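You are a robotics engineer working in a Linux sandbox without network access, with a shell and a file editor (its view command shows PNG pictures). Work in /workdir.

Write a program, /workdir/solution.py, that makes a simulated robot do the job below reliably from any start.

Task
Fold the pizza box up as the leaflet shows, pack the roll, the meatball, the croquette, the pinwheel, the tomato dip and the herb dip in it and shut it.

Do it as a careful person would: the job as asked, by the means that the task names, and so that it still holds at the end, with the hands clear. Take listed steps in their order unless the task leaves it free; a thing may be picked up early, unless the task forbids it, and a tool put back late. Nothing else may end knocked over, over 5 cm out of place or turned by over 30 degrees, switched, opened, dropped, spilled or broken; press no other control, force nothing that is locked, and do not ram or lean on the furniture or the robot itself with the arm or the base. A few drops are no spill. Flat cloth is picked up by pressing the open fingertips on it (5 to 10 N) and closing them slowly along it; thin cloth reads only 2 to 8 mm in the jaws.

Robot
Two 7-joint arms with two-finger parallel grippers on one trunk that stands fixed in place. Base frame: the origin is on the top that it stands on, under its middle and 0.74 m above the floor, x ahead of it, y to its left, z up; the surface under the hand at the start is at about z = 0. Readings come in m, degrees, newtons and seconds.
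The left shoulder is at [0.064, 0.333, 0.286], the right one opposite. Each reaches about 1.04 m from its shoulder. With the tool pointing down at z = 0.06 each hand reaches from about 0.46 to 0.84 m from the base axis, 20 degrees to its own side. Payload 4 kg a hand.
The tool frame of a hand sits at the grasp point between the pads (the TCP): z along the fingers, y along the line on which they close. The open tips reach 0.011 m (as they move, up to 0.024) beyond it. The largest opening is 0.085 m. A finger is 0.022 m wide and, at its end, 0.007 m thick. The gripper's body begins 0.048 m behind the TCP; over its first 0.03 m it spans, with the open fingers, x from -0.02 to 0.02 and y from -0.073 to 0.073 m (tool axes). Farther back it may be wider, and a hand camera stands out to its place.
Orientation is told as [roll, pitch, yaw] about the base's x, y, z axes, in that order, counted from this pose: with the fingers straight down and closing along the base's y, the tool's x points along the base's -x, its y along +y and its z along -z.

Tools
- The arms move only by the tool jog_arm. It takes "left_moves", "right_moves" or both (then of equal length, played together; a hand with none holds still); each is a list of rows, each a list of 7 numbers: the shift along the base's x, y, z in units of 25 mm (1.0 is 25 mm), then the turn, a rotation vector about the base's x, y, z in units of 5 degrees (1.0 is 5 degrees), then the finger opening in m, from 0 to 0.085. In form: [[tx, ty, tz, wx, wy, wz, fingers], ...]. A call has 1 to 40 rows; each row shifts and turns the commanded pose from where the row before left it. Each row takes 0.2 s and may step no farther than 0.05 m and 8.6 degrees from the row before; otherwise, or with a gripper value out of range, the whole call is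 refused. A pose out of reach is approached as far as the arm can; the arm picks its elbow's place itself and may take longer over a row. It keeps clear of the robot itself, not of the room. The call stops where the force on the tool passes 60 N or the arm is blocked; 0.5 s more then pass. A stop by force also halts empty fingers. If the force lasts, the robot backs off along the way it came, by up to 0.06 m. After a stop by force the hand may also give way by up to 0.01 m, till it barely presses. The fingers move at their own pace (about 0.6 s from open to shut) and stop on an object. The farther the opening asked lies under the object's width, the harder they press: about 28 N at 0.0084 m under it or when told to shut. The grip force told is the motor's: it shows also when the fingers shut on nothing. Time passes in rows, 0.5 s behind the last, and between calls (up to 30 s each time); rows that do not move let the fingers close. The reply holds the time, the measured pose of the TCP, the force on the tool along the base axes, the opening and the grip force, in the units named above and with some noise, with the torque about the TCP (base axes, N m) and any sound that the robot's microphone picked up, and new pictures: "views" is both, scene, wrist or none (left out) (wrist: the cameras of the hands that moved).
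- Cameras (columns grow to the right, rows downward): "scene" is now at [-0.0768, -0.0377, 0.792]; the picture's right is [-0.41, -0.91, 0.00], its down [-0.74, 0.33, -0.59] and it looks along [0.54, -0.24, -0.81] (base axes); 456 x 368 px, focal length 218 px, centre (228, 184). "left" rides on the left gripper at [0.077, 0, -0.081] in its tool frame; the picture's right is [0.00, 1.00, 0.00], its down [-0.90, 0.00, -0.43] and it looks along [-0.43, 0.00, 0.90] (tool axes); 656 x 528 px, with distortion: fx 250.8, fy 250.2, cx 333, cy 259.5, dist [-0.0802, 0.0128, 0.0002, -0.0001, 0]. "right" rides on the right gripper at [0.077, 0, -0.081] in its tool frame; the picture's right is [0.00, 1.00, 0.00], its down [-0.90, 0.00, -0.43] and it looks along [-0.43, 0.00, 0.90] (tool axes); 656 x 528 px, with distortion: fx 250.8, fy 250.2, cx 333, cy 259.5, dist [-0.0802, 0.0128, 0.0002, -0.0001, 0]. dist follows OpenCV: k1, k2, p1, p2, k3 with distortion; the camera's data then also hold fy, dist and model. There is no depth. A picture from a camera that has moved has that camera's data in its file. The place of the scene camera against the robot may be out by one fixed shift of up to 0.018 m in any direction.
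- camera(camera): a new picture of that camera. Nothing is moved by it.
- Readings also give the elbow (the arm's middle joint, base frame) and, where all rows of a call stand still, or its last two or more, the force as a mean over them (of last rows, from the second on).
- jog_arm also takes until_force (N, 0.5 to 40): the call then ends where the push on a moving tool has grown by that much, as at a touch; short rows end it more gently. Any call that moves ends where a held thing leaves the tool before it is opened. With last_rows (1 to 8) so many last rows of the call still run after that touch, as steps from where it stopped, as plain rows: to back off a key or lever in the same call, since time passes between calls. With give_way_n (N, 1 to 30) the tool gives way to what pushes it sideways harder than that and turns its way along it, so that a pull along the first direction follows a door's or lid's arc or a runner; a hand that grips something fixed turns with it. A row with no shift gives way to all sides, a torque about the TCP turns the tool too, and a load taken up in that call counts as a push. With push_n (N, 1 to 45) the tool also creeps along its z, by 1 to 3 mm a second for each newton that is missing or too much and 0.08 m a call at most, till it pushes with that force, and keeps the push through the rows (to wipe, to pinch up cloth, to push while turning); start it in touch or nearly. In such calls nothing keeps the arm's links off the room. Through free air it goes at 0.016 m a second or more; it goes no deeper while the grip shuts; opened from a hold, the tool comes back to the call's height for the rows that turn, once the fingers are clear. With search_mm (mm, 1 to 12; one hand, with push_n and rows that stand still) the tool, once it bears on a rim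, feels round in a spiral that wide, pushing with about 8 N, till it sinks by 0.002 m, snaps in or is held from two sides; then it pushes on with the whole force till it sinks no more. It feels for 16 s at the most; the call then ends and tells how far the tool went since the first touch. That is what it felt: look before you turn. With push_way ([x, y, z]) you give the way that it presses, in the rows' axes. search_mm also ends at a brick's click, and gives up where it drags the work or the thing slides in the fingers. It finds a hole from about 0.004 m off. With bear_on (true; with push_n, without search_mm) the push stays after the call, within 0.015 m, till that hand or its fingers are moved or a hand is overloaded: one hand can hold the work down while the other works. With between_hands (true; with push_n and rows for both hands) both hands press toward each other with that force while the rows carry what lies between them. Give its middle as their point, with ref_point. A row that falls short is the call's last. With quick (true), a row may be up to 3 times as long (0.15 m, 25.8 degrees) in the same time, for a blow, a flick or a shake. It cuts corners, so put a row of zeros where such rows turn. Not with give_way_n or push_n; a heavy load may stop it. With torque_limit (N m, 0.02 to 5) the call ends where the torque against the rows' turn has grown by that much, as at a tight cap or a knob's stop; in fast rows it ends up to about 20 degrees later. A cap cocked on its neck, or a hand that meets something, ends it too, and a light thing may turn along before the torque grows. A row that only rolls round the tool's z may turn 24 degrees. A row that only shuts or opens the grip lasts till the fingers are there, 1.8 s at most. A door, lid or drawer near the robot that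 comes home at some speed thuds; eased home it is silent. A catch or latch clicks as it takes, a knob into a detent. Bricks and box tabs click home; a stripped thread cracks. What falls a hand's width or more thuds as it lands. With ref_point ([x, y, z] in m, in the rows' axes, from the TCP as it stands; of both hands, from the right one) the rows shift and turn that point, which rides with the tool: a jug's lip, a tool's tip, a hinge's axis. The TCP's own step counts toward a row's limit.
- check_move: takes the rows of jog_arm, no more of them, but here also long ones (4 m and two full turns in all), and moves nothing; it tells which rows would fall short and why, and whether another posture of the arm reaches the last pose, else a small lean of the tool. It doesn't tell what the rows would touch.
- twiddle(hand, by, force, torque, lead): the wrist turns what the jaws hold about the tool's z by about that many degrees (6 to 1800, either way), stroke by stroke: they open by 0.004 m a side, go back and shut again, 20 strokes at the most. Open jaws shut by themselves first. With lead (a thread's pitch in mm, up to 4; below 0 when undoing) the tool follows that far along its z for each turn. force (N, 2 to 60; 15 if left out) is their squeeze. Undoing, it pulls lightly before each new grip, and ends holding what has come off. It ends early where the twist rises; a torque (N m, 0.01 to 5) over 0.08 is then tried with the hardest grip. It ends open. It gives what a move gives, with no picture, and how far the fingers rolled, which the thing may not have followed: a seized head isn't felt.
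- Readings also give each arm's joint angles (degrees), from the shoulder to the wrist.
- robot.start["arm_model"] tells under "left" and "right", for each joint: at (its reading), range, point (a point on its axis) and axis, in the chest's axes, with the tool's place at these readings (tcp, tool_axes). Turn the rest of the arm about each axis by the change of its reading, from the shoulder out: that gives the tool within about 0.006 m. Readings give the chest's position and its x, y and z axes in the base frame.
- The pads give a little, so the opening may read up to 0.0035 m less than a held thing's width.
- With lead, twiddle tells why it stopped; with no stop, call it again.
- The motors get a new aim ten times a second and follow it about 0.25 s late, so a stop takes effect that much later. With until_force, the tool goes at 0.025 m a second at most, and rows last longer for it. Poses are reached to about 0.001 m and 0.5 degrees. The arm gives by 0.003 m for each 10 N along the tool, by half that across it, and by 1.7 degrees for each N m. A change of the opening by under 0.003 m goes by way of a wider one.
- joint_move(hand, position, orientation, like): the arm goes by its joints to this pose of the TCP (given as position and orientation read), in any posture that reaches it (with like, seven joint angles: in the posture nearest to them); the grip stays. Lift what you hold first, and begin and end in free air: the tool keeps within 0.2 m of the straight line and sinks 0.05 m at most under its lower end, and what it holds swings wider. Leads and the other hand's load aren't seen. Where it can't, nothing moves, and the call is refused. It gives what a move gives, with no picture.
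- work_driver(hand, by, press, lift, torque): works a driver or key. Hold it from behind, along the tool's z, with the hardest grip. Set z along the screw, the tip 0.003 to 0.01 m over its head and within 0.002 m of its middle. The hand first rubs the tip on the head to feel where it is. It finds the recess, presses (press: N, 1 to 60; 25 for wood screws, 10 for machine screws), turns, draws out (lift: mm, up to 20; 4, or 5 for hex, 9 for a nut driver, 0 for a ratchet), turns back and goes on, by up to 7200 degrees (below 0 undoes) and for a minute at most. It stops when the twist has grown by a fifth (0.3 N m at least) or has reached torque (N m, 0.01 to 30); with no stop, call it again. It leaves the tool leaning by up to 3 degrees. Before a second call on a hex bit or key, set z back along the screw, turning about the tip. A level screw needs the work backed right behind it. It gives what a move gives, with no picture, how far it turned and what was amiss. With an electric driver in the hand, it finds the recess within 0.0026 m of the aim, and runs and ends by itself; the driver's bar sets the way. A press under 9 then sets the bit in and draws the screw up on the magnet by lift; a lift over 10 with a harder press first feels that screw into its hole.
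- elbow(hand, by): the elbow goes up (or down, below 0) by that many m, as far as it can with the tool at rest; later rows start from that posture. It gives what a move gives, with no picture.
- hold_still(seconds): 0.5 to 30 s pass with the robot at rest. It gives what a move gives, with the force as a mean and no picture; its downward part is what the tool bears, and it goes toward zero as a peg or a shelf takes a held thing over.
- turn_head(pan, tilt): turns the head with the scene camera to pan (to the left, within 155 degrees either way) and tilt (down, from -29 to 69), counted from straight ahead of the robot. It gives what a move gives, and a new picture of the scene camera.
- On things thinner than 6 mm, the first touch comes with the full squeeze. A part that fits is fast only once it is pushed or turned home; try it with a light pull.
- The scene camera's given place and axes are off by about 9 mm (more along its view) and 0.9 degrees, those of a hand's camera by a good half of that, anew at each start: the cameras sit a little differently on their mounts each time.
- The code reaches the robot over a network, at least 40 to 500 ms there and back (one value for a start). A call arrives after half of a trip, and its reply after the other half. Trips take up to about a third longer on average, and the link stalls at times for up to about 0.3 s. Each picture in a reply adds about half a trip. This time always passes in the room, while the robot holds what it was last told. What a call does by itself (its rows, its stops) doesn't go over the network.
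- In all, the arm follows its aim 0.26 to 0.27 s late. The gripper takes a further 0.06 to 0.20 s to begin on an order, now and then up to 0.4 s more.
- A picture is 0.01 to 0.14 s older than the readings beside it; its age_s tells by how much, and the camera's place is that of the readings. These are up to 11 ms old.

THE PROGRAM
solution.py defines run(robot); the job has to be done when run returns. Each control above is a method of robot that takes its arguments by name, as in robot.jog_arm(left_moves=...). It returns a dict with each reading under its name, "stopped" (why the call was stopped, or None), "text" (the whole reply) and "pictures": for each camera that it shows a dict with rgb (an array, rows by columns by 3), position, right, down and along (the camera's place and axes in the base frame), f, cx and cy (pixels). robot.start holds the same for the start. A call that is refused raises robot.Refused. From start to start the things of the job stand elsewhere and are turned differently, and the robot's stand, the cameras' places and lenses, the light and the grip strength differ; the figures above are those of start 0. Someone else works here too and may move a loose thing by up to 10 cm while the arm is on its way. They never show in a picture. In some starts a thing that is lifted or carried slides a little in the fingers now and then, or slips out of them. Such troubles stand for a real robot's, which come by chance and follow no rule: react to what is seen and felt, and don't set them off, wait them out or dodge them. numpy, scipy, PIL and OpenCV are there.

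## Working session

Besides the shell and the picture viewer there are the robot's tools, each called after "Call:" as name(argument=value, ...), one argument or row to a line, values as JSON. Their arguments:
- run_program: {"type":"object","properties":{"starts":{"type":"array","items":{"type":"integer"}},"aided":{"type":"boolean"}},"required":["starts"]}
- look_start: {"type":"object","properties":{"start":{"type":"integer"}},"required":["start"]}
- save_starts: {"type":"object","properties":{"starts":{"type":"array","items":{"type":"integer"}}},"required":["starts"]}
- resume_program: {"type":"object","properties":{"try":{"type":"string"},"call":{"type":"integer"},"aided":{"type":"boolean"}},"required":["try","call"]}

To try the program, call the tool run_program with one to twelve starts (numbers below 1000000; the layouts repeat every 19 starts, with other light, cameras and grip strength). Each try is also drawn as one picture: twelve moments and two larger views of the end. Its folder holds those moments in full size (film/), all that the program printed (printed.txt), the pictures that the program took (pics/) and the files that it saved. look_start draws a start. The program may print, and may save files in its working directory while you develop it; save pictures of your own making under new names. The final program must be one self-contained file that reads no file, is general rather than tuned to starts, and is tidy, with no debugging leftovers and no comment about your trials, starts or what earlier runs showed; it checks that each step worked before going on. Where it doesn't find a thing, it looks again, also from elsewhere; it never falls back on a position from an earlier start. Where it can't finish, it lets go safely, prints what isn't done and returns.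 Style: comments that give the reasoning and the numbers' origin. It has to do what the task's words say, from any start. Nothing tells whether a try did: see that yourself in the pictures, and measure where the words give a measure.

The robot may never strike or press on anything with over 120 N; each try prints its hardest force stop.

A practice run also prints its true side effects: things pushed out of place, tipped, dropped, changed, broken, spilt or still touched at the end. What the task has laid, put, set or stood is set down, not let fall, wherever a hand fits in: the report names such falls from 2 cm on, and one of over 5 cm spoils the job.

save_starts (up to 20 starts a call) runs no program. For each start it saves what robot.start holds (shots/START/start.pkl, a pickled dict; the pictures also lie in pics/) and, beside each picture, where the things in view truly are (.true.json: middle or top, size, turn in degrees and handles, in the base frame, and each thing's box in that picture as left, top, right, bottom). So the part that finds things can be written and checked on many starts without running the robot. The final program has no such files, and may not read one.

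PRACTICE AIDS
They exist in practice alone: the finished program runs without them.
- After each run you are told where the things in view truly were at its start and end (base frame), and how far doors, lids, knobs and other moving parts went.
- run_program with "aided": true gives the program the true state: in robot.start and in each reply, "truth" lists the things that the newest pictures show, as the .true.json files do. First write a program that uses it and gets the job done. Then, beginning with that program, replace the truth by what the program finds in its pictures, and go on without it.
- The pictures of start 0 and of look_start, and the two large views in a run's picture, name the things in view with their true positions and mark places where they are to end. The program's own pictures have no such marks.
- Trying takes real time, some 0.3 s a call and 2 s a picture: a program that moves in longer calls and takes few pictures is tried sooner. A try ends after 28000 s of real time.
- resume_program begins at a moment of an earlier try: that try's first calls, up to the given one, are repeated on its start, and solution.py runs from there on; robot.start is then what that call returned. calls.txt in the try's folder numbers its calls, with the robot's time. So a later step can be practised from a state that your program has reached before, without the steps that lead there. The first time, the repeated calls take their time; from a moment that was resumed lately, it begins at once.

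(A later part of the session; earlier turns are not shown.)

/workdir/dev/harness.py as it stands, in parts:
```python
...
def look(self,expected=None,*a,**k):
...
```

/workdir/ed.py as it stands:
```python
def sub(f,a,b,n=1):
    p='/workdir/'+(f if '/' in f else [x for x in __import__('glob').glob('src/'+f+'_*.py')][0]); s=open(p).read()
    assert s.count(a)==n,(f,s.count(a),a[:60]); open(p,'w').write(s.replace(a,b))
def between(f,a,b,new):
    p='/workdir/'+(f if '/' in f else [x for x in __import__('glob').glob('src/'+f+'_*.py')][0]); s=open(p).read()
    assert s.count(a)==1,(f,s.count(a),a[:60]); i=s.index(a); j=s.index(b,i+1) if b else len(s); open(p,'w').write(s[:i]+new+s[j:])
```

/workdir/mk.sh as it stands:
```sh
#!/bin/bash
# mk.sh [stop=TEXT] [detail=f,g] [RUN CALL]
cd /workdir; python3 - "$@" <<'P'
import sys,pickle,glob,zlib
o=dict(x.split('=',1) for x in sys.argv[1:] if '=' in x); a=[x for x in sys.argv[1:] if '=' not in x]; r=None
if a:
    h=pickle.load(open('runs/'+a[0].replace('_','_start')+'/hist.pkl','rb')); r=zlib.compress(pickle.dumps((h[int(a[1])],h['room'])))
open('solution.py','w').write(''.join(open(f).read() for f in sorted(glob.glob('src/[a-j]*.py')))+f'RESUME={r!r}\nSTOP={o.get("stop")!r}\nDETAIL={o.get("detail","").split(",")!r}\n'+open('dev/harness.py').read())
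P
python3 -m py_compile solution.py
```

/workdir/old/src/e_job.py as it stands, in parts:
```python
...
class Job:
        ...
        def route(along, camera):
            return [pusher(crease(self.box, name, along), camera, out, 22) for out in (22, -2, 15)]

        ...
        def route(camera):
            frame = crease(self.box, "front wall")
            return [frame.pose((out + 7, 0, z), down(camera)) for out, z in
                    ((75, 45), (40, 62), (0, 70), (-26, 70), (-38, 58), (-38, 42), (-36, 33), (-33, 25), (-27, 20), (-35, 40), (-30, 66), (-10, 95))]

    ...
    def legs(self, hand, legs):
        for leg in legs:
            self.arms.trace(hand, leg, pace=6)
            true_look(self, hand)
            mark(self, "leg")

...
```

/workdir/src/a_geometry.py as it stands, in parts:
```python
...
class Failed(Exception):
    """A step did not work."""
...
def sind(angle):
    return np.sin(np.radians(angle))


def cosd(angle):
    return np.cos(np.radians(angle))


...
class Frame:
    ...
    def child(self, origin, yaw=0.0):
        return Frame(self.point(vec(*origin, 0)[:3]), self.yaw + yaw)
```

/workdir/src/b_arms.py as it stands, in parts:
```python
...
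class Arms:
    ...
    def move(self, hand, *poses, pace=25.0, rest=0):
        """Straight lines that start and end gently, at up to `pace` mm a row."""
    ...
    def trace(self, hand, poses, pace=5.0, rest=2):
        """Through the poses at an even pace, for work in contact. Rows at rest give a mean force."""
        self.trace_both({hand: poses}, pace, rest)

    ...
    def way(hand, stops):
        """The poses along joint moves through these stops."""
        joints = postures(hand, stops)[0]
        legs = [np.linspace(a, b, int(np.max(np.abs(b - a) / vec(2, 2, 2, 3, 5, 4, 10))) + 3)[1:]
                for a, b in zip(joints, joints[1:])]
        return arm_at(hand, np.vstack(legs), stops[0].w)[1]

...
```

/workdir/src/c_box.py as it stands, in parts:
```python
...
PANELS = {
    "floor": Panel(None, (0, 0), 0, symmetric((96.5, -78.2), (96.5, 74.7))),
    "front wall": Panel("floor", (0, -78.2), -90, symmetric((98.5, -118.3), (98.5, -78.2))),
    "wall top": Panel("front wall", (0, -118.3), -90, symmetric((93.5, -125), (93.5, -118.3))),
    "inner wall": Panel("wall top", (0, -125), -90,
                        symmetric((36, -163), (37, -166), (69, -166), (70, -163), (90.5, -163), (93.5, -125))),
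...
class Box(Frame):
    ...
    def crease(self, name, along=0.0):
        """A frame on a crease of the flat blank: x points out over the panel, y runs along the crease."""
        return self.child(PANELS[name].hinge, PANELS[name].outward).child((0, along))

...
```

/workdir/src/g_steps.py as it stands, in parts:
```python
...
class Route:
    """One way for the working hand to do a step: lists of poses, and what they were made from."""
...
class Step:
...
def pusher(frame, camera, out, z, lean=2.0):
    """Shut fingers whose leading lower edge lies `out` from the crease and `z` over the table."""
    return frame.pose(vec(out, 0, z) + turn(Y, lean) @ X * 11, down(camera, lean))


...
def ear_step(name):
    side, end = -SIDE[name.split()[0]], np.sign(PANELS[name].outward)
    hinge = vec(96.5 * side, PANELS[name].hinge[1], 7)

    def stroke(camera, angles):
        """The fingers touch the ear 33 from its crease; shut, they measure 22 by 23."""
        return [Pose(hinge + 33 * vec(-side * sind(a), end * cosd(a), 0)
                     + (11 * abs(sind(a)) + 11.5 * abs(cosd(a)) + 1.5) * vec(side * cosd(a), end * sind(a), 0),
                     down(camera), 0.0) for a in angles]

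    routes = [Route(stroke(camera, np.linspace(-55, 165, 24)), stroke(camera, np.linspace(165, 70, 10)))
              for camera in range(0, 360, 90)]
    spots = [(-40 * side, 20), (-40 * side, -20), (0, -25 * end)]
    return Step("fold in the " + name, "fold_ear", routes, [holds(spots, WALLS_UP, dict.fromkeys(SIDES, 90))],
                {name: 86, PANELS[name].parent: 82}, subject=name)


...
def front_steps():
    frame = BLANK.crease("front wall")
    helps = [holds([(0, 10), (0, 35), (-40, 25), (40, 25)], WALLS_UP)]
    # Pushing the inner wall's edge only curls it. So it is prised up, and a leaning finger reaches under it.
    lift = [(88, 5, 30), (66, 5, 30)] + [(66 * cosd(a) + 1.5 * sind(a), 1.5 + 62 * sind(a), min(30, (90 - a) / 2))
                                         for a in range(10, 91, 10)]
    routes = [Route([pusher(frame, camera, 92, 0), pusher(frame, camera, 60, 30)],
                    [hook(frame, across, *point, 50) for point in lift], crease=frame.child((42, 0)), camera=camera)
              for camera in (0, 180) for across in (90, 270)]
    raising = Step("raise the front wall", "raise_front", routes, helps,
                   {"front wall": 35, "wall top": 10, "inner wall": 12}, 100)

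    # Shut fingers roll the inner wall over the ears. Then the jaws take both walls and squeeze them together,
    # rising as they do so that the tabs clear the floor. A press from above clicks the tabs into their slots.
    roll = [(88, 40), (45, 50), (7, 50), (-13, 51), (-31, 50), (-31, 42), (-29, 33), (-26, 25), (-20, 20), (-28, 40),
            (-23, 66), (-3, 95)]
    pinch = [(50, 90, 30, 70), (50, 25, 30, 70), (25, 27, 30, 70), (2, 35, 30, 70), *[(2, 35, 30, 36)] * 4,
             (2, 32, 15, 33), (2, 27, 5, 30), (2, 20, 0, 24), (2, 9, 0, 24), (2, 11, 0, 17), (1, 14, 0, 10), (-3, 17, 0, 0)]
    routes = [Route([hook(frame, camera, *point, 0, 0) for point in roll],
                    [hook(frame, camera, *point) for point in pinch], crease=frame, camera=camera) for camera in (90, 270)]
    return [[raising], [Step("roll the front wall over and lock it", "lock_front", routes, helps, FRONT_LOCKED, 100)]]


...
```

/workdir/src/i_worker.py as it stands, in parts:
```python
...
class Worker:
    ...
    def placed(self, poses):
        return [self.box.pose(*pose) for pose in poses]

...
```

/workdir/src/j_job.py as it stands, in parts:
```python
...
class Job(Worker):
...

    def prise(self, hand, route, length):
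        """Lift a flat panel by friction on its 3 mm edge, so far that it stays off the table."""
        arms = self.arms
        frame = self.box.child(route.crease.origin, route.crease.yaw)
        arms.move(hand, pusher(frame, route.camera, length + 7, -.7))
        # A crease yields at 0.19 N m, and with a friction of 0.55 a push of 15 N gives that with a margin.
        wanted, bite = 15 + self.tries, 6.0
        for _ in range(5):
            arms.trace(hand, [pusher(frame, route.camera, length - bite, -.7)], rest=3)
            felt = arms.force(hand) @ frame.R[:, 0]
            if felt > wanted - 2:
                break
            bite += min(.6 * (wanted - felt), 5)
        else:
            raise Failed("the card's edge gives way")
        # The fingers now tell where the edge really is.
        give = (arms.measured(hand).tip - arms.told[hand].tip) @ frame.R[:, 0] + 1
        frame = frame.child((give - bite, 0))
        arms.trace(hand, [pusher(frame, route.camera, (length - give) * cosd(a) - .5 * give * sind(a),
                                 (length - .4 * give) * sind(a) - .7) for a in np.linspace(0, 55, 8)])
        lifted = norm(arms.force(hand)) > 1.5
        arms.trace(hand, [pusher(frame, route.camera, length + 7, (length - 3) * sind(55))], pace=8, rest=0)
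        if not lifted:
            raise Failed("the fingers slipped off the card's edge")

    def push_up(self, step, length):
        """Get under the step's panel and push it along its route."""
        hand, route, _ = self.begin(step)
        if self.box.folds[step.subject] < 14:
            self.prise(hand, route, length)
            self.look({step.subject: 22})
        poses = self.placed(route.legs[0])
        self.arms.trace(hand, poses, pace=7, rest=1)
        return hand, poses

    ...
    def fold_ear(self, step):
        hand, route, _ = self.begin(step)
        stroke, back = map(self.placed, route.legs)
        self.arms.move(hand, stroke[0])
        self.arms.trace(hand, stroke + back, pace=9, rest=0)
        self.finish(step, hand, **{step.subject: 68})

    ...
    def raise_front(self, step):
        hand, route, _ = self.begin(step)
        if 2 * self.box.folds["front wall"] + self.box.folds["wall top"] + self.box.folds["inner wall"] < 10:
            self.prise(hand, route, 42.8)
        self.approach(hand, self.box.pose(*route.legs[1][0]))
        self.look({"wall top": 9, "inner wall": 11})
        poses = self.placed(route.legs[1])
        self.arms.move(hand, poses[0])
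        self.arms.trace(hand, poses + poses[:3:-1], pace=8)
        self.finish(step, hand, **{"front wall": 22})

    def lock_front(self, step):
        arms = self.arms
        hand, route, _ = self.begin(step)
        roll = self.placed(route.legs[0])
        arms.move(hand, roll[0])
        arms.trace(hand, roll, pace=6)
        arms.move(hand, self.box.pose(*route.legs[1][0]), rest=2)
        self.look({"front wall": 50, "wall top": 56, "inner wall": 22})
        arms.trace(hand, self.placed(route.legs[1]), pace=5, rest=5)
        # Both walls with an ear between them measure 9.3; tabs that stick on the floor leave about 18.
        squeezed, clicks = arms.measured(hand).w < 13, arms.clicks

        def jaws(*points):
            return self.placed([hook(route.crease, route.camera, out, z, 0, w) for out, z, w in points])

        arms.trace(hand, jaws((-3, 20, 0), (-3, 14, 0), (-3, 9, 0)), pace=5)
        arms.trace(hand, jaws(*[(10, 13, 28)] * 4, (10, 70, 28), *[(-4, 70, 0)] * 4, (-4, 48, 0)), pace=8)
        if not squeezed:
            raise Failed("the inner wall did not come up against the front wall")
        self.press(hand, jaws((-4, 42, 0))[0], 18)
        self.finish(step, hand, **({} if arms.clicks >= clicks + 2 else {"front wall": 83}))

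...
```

```bash
cd /workdir && ./lg 055_14 280 420 all | cut -c1-110 | awk '/^ /{printf "%s",$0;next}{printf "\n%s",$0}' | sed 's/lock_front//' | head -60
```

```text
.#280 606s  r[0.1 -123.8 50.3] w0.1 F[0.3 -1.2 0.1]  IW=32 WT=8 FW=48
-#283 609s  r[1.9 -85.3 53.6] w0.1 F[0.5 -2.9 4.3]  IW=39 WT=12 FW=82 RS=81 RFE=88 LFE=88
-#286 611s  r[1.4 -68.1 53.5] w0.1 F[1.2 -5.9 3.]  IW=36 WT=14 FW=96 RS=79 RFE=135 LBE=79
-#289 614s  r[1.4 -49.6 53.6] w0.1 F[-0.8 -4.9 4.6]  IW=47 WT=17 FW=101 RS=74 RFE=145 LS=71
-#292 616s  r[1.5 -47.9 49.8] w0.1 F[-3. -5.1 10.4]  IW=54 WT=18 RS=72 RFE=142
-#295 618s  r[1.5 -46.7 46.8] w0.1 F[-5.8 -3.7 18.2]  IW=56 WT=22
-#298 620s  r[1.8 -46.2 46.1] w0.1 F[-12.1 -3.8 28.8]  FW=103
-#301 622s  r[2. -46.3 45.8] w0.1 F[-13. 2.1 32.9]  WT=24
-#304 624s  r[2. -48. 46.9] w0.1 F[-2.2 -2. 8.6]  FW=101 RFE=139
-#307 627s  r[0.9 -55.4 66.9] w0.1 F[-0.1 -1. 1.9]  IW=39 WT=14 FW=92 RFE=96 LFE=96
.#310 630s  r[-0.3 -74.2 95.3] w0.1 F[-0.9 -0.7 -0.5]  IW=31 WT=11 FW=59 RFE=81 LFE=80
.#313 632s  r[-0.2 -97. 107.2] w70.3 F[0.3 -0.4 -0.3] 
L#316 (408,262,35.4) met97 err[0. 0.] -0.1 FW=59(59) WT=16(11) IW=26(31) LS=73 RS=71(71)
.#317 635s  r[0.3 -96.9 107.2] w70.3 F[0.1 -0.6 -0.3]  
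.#320 640s  r[0.1 -98.5 43.3] w70.3 F[0.3 -0.2 -0.9]  
.#323 644s  r[-0.7 -72.4 45.3] w70.3 F[1.3 -0.2 -0.2]  
-#326 647s  r[-0.4 -49.7 52.5] w70.3 F[-0.4 -2.2 -0.6]  FW=87 LFE=88 RFE=88
-#329 650s  r[-0. -63.7 50.9] w39.6 F[-2.7 -2.4 7.6]  IW=34 WT=6
-#332 652s  r[0.1 -63.7 50.9] w39.6 F[-3. -2.2 7.2]  
-#335 655s  r[0.1 -63.7 50.9] w39.6 F[-2.7 -1.8 7.3]  
-#338 657s  r[0.2 -63.8 50.9] w39.6 F[-2.2 -2.1 7.6]  
-#341 660s  r[0.6 -63.2 46.3] w38.5 F[-3.4 -2.1 11.1]  IW=46 WT=9
-#344 663s  r[0.9 -64.1 43.] w37.5 F[-6.6 -2.7 17.5]  IW=56 WT=11 FW=85
-#347 666s  r[0.9 -69.7 40.5] w36.9 F[-10.2 -5.9 26.]  IW=68 FW=78 RFE=85 LFE=85
-#350 668s  r[1.8 -70.8 37.8] w37.8 F[-14.8 -10.2 36.4]  IW=73 FW=76
-#353 671s  r[2.2 -75.6 36.1] w37.8 F[-10.9 -9.5 29.1]  IW=75 WT=18 FW=69 RFE=81 LFE=81
-#356 673s  r[2.2 -77.4 35.3] w37.8 F[-7.4 -7.7 23.6]  FW=66
-#359 676s  r[2.3 -77.7 35.1] w37.8 F[-5.5 -7. 20.2]  
-#362 677s  r[2.4 -76.4 35.3] w37.8 F[-4.8 -6.8 18.9]  
-#365 679s  r[2.6 -77.8 34.5] w37.8 F[-7.5 -8.4 26.2]  WT=20 FW=65
-#368 681s  r[2.5 -79.4 33.6] w37.8 F[-11.8 -9.3 32.1]  IW=77 FW=63
-#371 683s  r[2.6 -79. 33.4] w37.8 F[-8.5 -10.4 26.3]  
-#374 685s  r[2.8 -79. 33.3] w37.8 F[-8.4 -10.6 26.7]  
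-#377 687s  r[3. -79. 33.4] w37.8 F[-9.5 -9.7 27.2]  
-#380 689s  r[3.1 -79. 33.3] w37.8 F[-7.2 -10.2 26.6]  
!#383 692s  r[0.1 -71.8 69.5] w28.1 F[0.2 0.6 -0.1] stopped in row 9 (right hand): the held thing le
-#384 694s  l[39.4 26. 4.2] w0.1 F[-4.1 5. 43.8] r[0.7 -74.6 69.8] w28.1 F[0.5 0. -0.2]  IW=44 WT=10 FW=59
-#387 696s  r[0.7 -75.8 73.1] w5.2 F[-1.9 -2. 4.7]  IW=38 FW=69
-#390 698s  r[0.8 -75.6 73.4] w4.7 F[-0.3 -2.3 4.1]  
-#393 699s  r[0.9 -75.7 73.5] w4.7 F[-0.6 -2.8 4.]  
-#396 701s  r[1. -75.9 73.7] w4.7 F[-1.3 -1.4 3.6]  
-#399 703s  r[0.7 -79.2 56.7] w5.9 F[-3.4 -6.7 11.7]  IW=74 WT=19 FW=47
FAILED #401 roll the front wall over and lock it : the inner wall did not come up against the front wall
.#402 707s let_go r[0.9 -80.2 60.6] w25.9 F[-0.5 0.2 1.] 
.#403 709s rise r[0.7 -74.4 99.9] w25.9 F[0.5 0.5 0.1] 
-#404 710s rise l[40.1 25.9 4.7] w0.1 F[0.1 2.2 4.6] 
.#405 713s rise l[39. 26.7 97.7] w0.1 F[-0. -0.4 0.] 
L#408 (407,264,34.6) met95 err[0.3 0.3] -0.0 WT=21(11) IW=32(44) RW=-5
PLAN 20s (407,264,35) 1 | (427,324,161) 3 | (427,164,29) 11
.#409 736s approach l[40.5 24.9 99.7] JM[-18 27 1 118 -34 47 -50]
L#412 (407,264,34.7) met93/93 err[0.4 0.4] 0.1 WT=22(11) IW=33(44)
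.#413 739s bear_on l[40.6 24.9 11.] w0.1 F[-0.1 -0.1 -0.1] 
.#414 741s press l[41.4 24.4 6.8] w0.1 F[-1.7 -0.2 18.4] 
.#415 743s press l[41.4 24.4 6.5] w0.1 F[-1. 2.9 38.4] 
.#416 745s press l[41.5 24.5 6.6] w0.1 F[-0.1 -0.9 39.4] 
.#417 746s approach r[1.1 -76.4 100.1] w0.1 F[0.6 0.3 -0.4] 
.#418 748s approach r[-0.4 -166.3 100.2] JM[46 54 1 55 -1 71 -10]
```

```bash
cd /workdir; cat > ld <<'E'
#!/bin/bash
/workdir/lg $1 $2 $3 all | cut -c1-110 | awk '/^ /{printf "%s",$0;next}{printf "\n%s",$0}' | sed -E 's/ [0-9]+s [a-z_]+//' | grep -E '=|FAIL|click'
E
chmod +x ld; ./ld 055_14 420 640 | head -60; echo; ./ld 054_14 300 480 | grep -v '^L' | head -40
```

```text
L#421 (407,264,34.7) met84/86 err[0.2 0.3] 0.0 WT=19(11) IW=34(44)
.#423 r[-0.4 -165.7 40.4] w0.1 F[-0.9 -0.1 -0.3]  WT=11 IW=44 FW=59
-#429 r[0.2 -84.9 51.8] w0.1 F[-1.3 -1. 2.5]  IW=49 FW=81 RFE=86
-#432 r[2.1 -70.7 53.1] w0.1 F[0.6 -6.6 3.8]  IW=47 WT=14 FW=92 RFE=96
-#435 r[1.5 -50.4 54.7] w0.1 F[1.7 -4.1 5.2]  IW=63 RS=73 LS=73
-#438 r[1.3 -47.6 49.2] w0.1 F[-2.4 -4.2 8.9]  IW=73 RFE=98
-#441 r[1.4 -47.3 47.] w0.1 F[-4.5 -1.6 16.6]  IW=76 WT=16 RS=75 LS=75
-#444 r[1.5 -47.5 44.7] w0.1 F[-8.5 -2.1 24.6]  IW=81 RS=77 LS=77
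-#447 r[1.4 -49.3 40.6] w0.1 F[-5. 4. 23.6]  IW=101 FW=91 RS=80 RFE=92 LS=79
-#450 r[0.4 -49.6 42.8] w0.1 F[-0.3 0.2 3.3]  IW=87 WT=18 FW=89 RFE=89
.#453 r[-0.4 -54.8 65.2] w0.1 F[-0. -0.6 1.9]  IW=63 WT=13 FW=78 RFE=87
.#456 r[0.2 -73.8 93.3] w0.1 F[0. 0.4 -0.3]  IW=53 WT=11 FW=59 RFE=82
L#462 (408,264,34.7) met80/81/85/86 err[-0.1 -0.4] -0.1 FW=58(59) WT=34(11) IW=23(53) LS=81 RS=80(80)
.#472 r[-0.1 -50. 51.2] w70.3 F[0.8 -0.9 -1.3]  FW=86 RFE=89
-#475 r[0.1 -69.5 42.4] w42.6 F[-0.7 -4.7 -1.]  IW=82 WT=3 FW=74 RFE=86
-#487 r[0.1 -68. 37.8] w39.6 F[-2.3 -5.7 3.]  IW=93 WT=4 FW=76
-#490 r[0.3 -66.2 34.9] w39.2 F[-4.1 -4.1 10.9]  IW=99 FW=79
-#493 r[0.7 -66.8 33.] w38.8 F[-4.9 -2.8 15.3]  IW=101 WT=8
-#496 r[0.7 -66.2 8.5] w25.9 F[0.3 2.4 -0.8]  IW=130 FW=90 WT=15 RS=87 RFE=90 LS=87
-#499 r[0.8 -68. 7.7] w22.0 F[3.8 4.8 0.4]  WT=25
-#502 r[0.3 -71.7 7.6] w14.3 F[4.4 2.8 -2.2]  IW=125 WT=46
-#505 r[-0.8 -74.7 7.5] w9.3 F[5.2 3.2 -7.7]  IW=122 WT=57
-#508 r[-1.1 -74.3 8.8] w9.3 F[5.8 2.3 -5.7]  RS=88
-#511 r[-1.1 -74.8 7.8] w9.3 F[-0.6 1.8 -5.3]  LS=88
-#514 r[-0.7 -75. 7.5] w9.3 F[-3.9 -0.5 -0.6]  WT=59
-#517 r[2.5 -72. 16.5] w28.0 F[0.4 2.4 1.2]  WT=43 IW=110 FW=88
.#529 r[0.3 -74.9 68.5] w28.1 F[-0. -0.6 0.6]  IW=75 WT=32 FW=59 RFE=86
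.#544 r[-0.5 -73.4 47.8] w0.1 F[-0.4 1.1 1.4]  IW=80
L#554 (407,263,34.5) met95 err[-0.2 0.1] -0.0 FW=57(58) WT=71(32) IW=78(75) LS=87 RS=87(87)
FAILED #554 roll the front wall over and lock it : the front wall rests at only 57 degrees
L#559 (407,263,34.5) met97 err[-0. 0.] -0.1 WT=63(32)
L#563 (407,263,34.4) met95 err[0. -0.1] -0.1 WT=57(32) IW=84(75) F=5
L#571 (407,263,34.4) met96 err[-0.1 0.] -0.3 WT=55(32) IW=83(75)
.#573 r[-0.4 -166.2 39.] w0.1 F[-0.5 -0.5 0.2]  IW=75
.#582 r[-0. -64.7 51.5] w0.1 F[-0.2 -0.5 1.1]  RS=87
.#585 r[-0.3 -47.6 50.2] w0.1 F[-1. -0.4 0.1]  LS=86
.#594 r[-1. -52.1 23.9] w0.1 F[-0.1 0.3 -0.4]  FW=55
.#597 r[1.4 -57.6 18.5] w0.1 F[0.2 -0.1 -0.7]  FW=49 RFE=84
L#612 (408,263,34.5) met97 err[0.1 0.1] -0.2 FW=47(49) WT=48(32) IW=56(75)
.#622 r[1.1 -51.2 52.4] w70.6 F[-0.6 -1.2 -1.5]  FW=85 RS=85 RFE=89 LS=84
-#637 r[-0.1 -64.9 35.3] w33.1 F[-1.1 -2.4 0.4]  FW=87
-#640 r[1.1 -64.5 30.] w29.9 F[0.2 -1.3 2.3]  WT=36 IW=87 FW=90 RFE=91

-#314 r[1. -172.8 4.6] w0.3 F[0.7 -8.2 -0.7]  FW=2
-#317 r[1. -172.2 10.3] w0.3 F[1.8 -7.6 -0.1]  IW=2 WT=3 FW=5
-#320 r[0.6 -170.7 16.2] w0.3 F[1.4 -8.4 0.5]  IW=4 WT=5 FW=7
-#323 r[0.5 -168.6 24.] w0.3 F[1. -7.6 1.]  IW=6 WT=7 FW=10
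-#326 r[0.5 -166.4 28.9] w0.3 F[0.6 -7.7 0.5]  IW=8 WT=9 FW=11
-#329 r[0.7 -163.1 35.5] w0.3 F[0.3 -7.1 1.4]  IW=10 WT=12 FW=14
.#332 r[0.1 -153. 42.3] w0.3 F[0.3 -0.4 0.8]  IW=-0 WT=-0 FW=1
FAILED #337 raise the front wall : the fingers slipped off the card's edge
-#369 r[-0.1 -173. 5.7] w0.3 F[0.8 -7.7 0.]  WT=1 FW=3
-#372 r[-0.1 -172. 11.5] w0.3 F[1.4 -8.6 0.1]  IW=2 WT=3 FW=5
-#375 r[-0.5 -170.9 17.6] w0.3 F[-0.3 -9.1 0.8]  IW=5 WT=5 FW=7
-#378 r[-0.5 -168.9 24.3] w0.3 F[-0.5 -8.5 1.]  IW=7 WT=8 FW=10
-#381 r[-0.3 -166.5 30.6] w0.3 F[0.8 -6.7 1.1]  IW=9 WT=10 FW=12
-#384 r[-0.3 -163.4 35.5] w0.3 F[-1.3 -8.5 1.2]  IW=11 WT=12
.#387 r[-1.4 -151.4 42.2] w0.3 F[-0.4 -0.7 0.9]  IW=0 WT=-0 FW=1
FAILED #392 raise the front wall : the fingers slipped off the card's edge
-#424 r[-0.7 -173.3 3.9] w0.3 F[-1.3 -10.1 -0.5]  FW=3
-#427 r[-0.7 -172.4 10.3] w0.3 F[-2.3 -10.1 0.7]  IW=3 WT=3 FW=5
-#430 r[-0.7 -171.4 16.2] w0.3 F[-2.9 -10.2 0.5]  IW=5 WT=6 FW=7
-#433 r[-0.7 -168.5 24.3] w0.3 F[-1.7 -9.1 0.4]  IW=7 WT=8 FW=10
-#436 r[-0.7 -166.4 29.1] w0.3 F[-2.1 -9.1 2.1]  IW=10 WT=11
-#439 r[-0.6 -163.1 35.9] w0.3 F[-1.8 -9.3 2.3]  IW=12 WT=13 FW=14
-#442 r[-0.7 -159.6 41.5] w0.3 F[-1.6 -9.5 2.8]  FW=18
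.#445 r[-0.5 -182.2 43.4] w0.3 F[-0.3 0.5 -0.3]  IW=-0 WT=-1 FW=2
```

```bash
cd /workdir
python3 - <<'P'
from ed import *
between('j','    def prise(self','    def push_up','''    def prise(self, hand, route, length, push):
        """Lift a flat panel by friction on its 3 mm edge, so far that it stays off the table."""
        arms = self.arms
        frame = self.box.child(route.crease.origin, route.crease.yaw)
        arms.move(hand, pusher(frame, route.camera, length + 7, -.7))
        bite, angle = .4 * push, 0
        while angle < 60:
            # The arm is stiffer upward than sideways, so it is told to bite less that way.
            z = (length - .4 * bite) * sind(angle) - .7
            arms.trace(hand, [pusher(frame, route.camera, (length - bite) * cosd(angle) - .5 * bite * sind(angle), z)],
                       rest=3)
            force = arms.force(hand) @ frame.R
            felt = np.hypot(force[0], force[2]) if angle else force[0]
            if bite > 28 or angle and felt < 2:
                break
            angle += 7 if angle or felt > .87 * push else 0
            bite += np.clip(.6 * (push - felt), -3, 4)
            frame = frame.child((0, .4 * force[1]))
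        arms.trace(hand, [pusher(frame, route.camera, length + 9, max(z, 2))], pace=8, rest=0)
        if angle < 45:
            raise Failed("the fingers slipped off the card's edge")

''')
sub('j','''            self.prise(hand, route, length)
''','''            # A crease yields at 0.19 N m, and with a friction of 0.55 a push of 15 N gives that with a margin.
            self.prise(hand, route, length, 15 + self.tries)
''')
sub('j','''            self.prise(hand, route, 42.8)
''','''            # Under 8.5 N the fingers slip. Over 12.7 N the strip buckles at its last crease, which then takes
            # more than its share of the roll, so that the tabs end too high to lock.
            self.prise(hand, route, 63.5, 10.3 + .5 * self.tries)
''')
sub('j','self.look({"wall top": 9, "inner wall": 11})','self.look({"front wall": 7, "wall top": 6, "inner wall": 1})')
sub('g','crease=frame.child((42, 0))','crease=frame.child((21.3, 0))')
sub('g','pusher(frame, camera, 60, 30)]','pusher(frame, camera, 55, 50)]')
sub('g','{"front wall": 35, "wall top": 10, "inner wall": 12}','{"front wall": 37, "wall top": 8, "inner wall": 2}')
between('g','    roll = [(88','    pinch = ','''    roll = [(88, 40), (47, 62), (7, 68), (-19, 68), (-31, 58), (-31, 42), (-29, 33), (-26, 25), (-20, 20), (-28, 40),
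            (-23, 66), (-3, 95)]
''')
sub('g','Route(stroke(camera, np.linspace(-55, 165, 24)), stroke(camera, np.linspace(165, 70, 10)))','Route(stroke(camera, np.linspace(-55, 175, 24)), stroke(camera, np.linspace(175, 70, 10)))')
sub('g','{name: 86, PANELS','{name: 89, PANELS')
sub('j','''        self.arms.trace(hand, stroke + back, pace=9, rest=0)
''','''        self.arms.trace(hand, stroke, pace=9)
        self.arms.trace(hand, back, pace=9, rest=0)
''')
sub('j','''        roll = self.placed(route.legs[0])
        arms.move(hand, roll[0])
        arms.trace(hand, roll, pace=6)
''','''        if self.box.folds["wall top"] + self.box.folds["inner wall"] < 90:
            roll = self.placed(route.legs[0])
            arms.move(hand, roll[0])
            arms.trace(hand, roll, pace=6)
''')
sub('j','jaws((-3, 20, 0), (-3, 14, 0), (-3, 9, 0))','jaws((-3, 20, 0), (-3, 2, 0))')
P
./mk.sh
```

```text
(no output)
```

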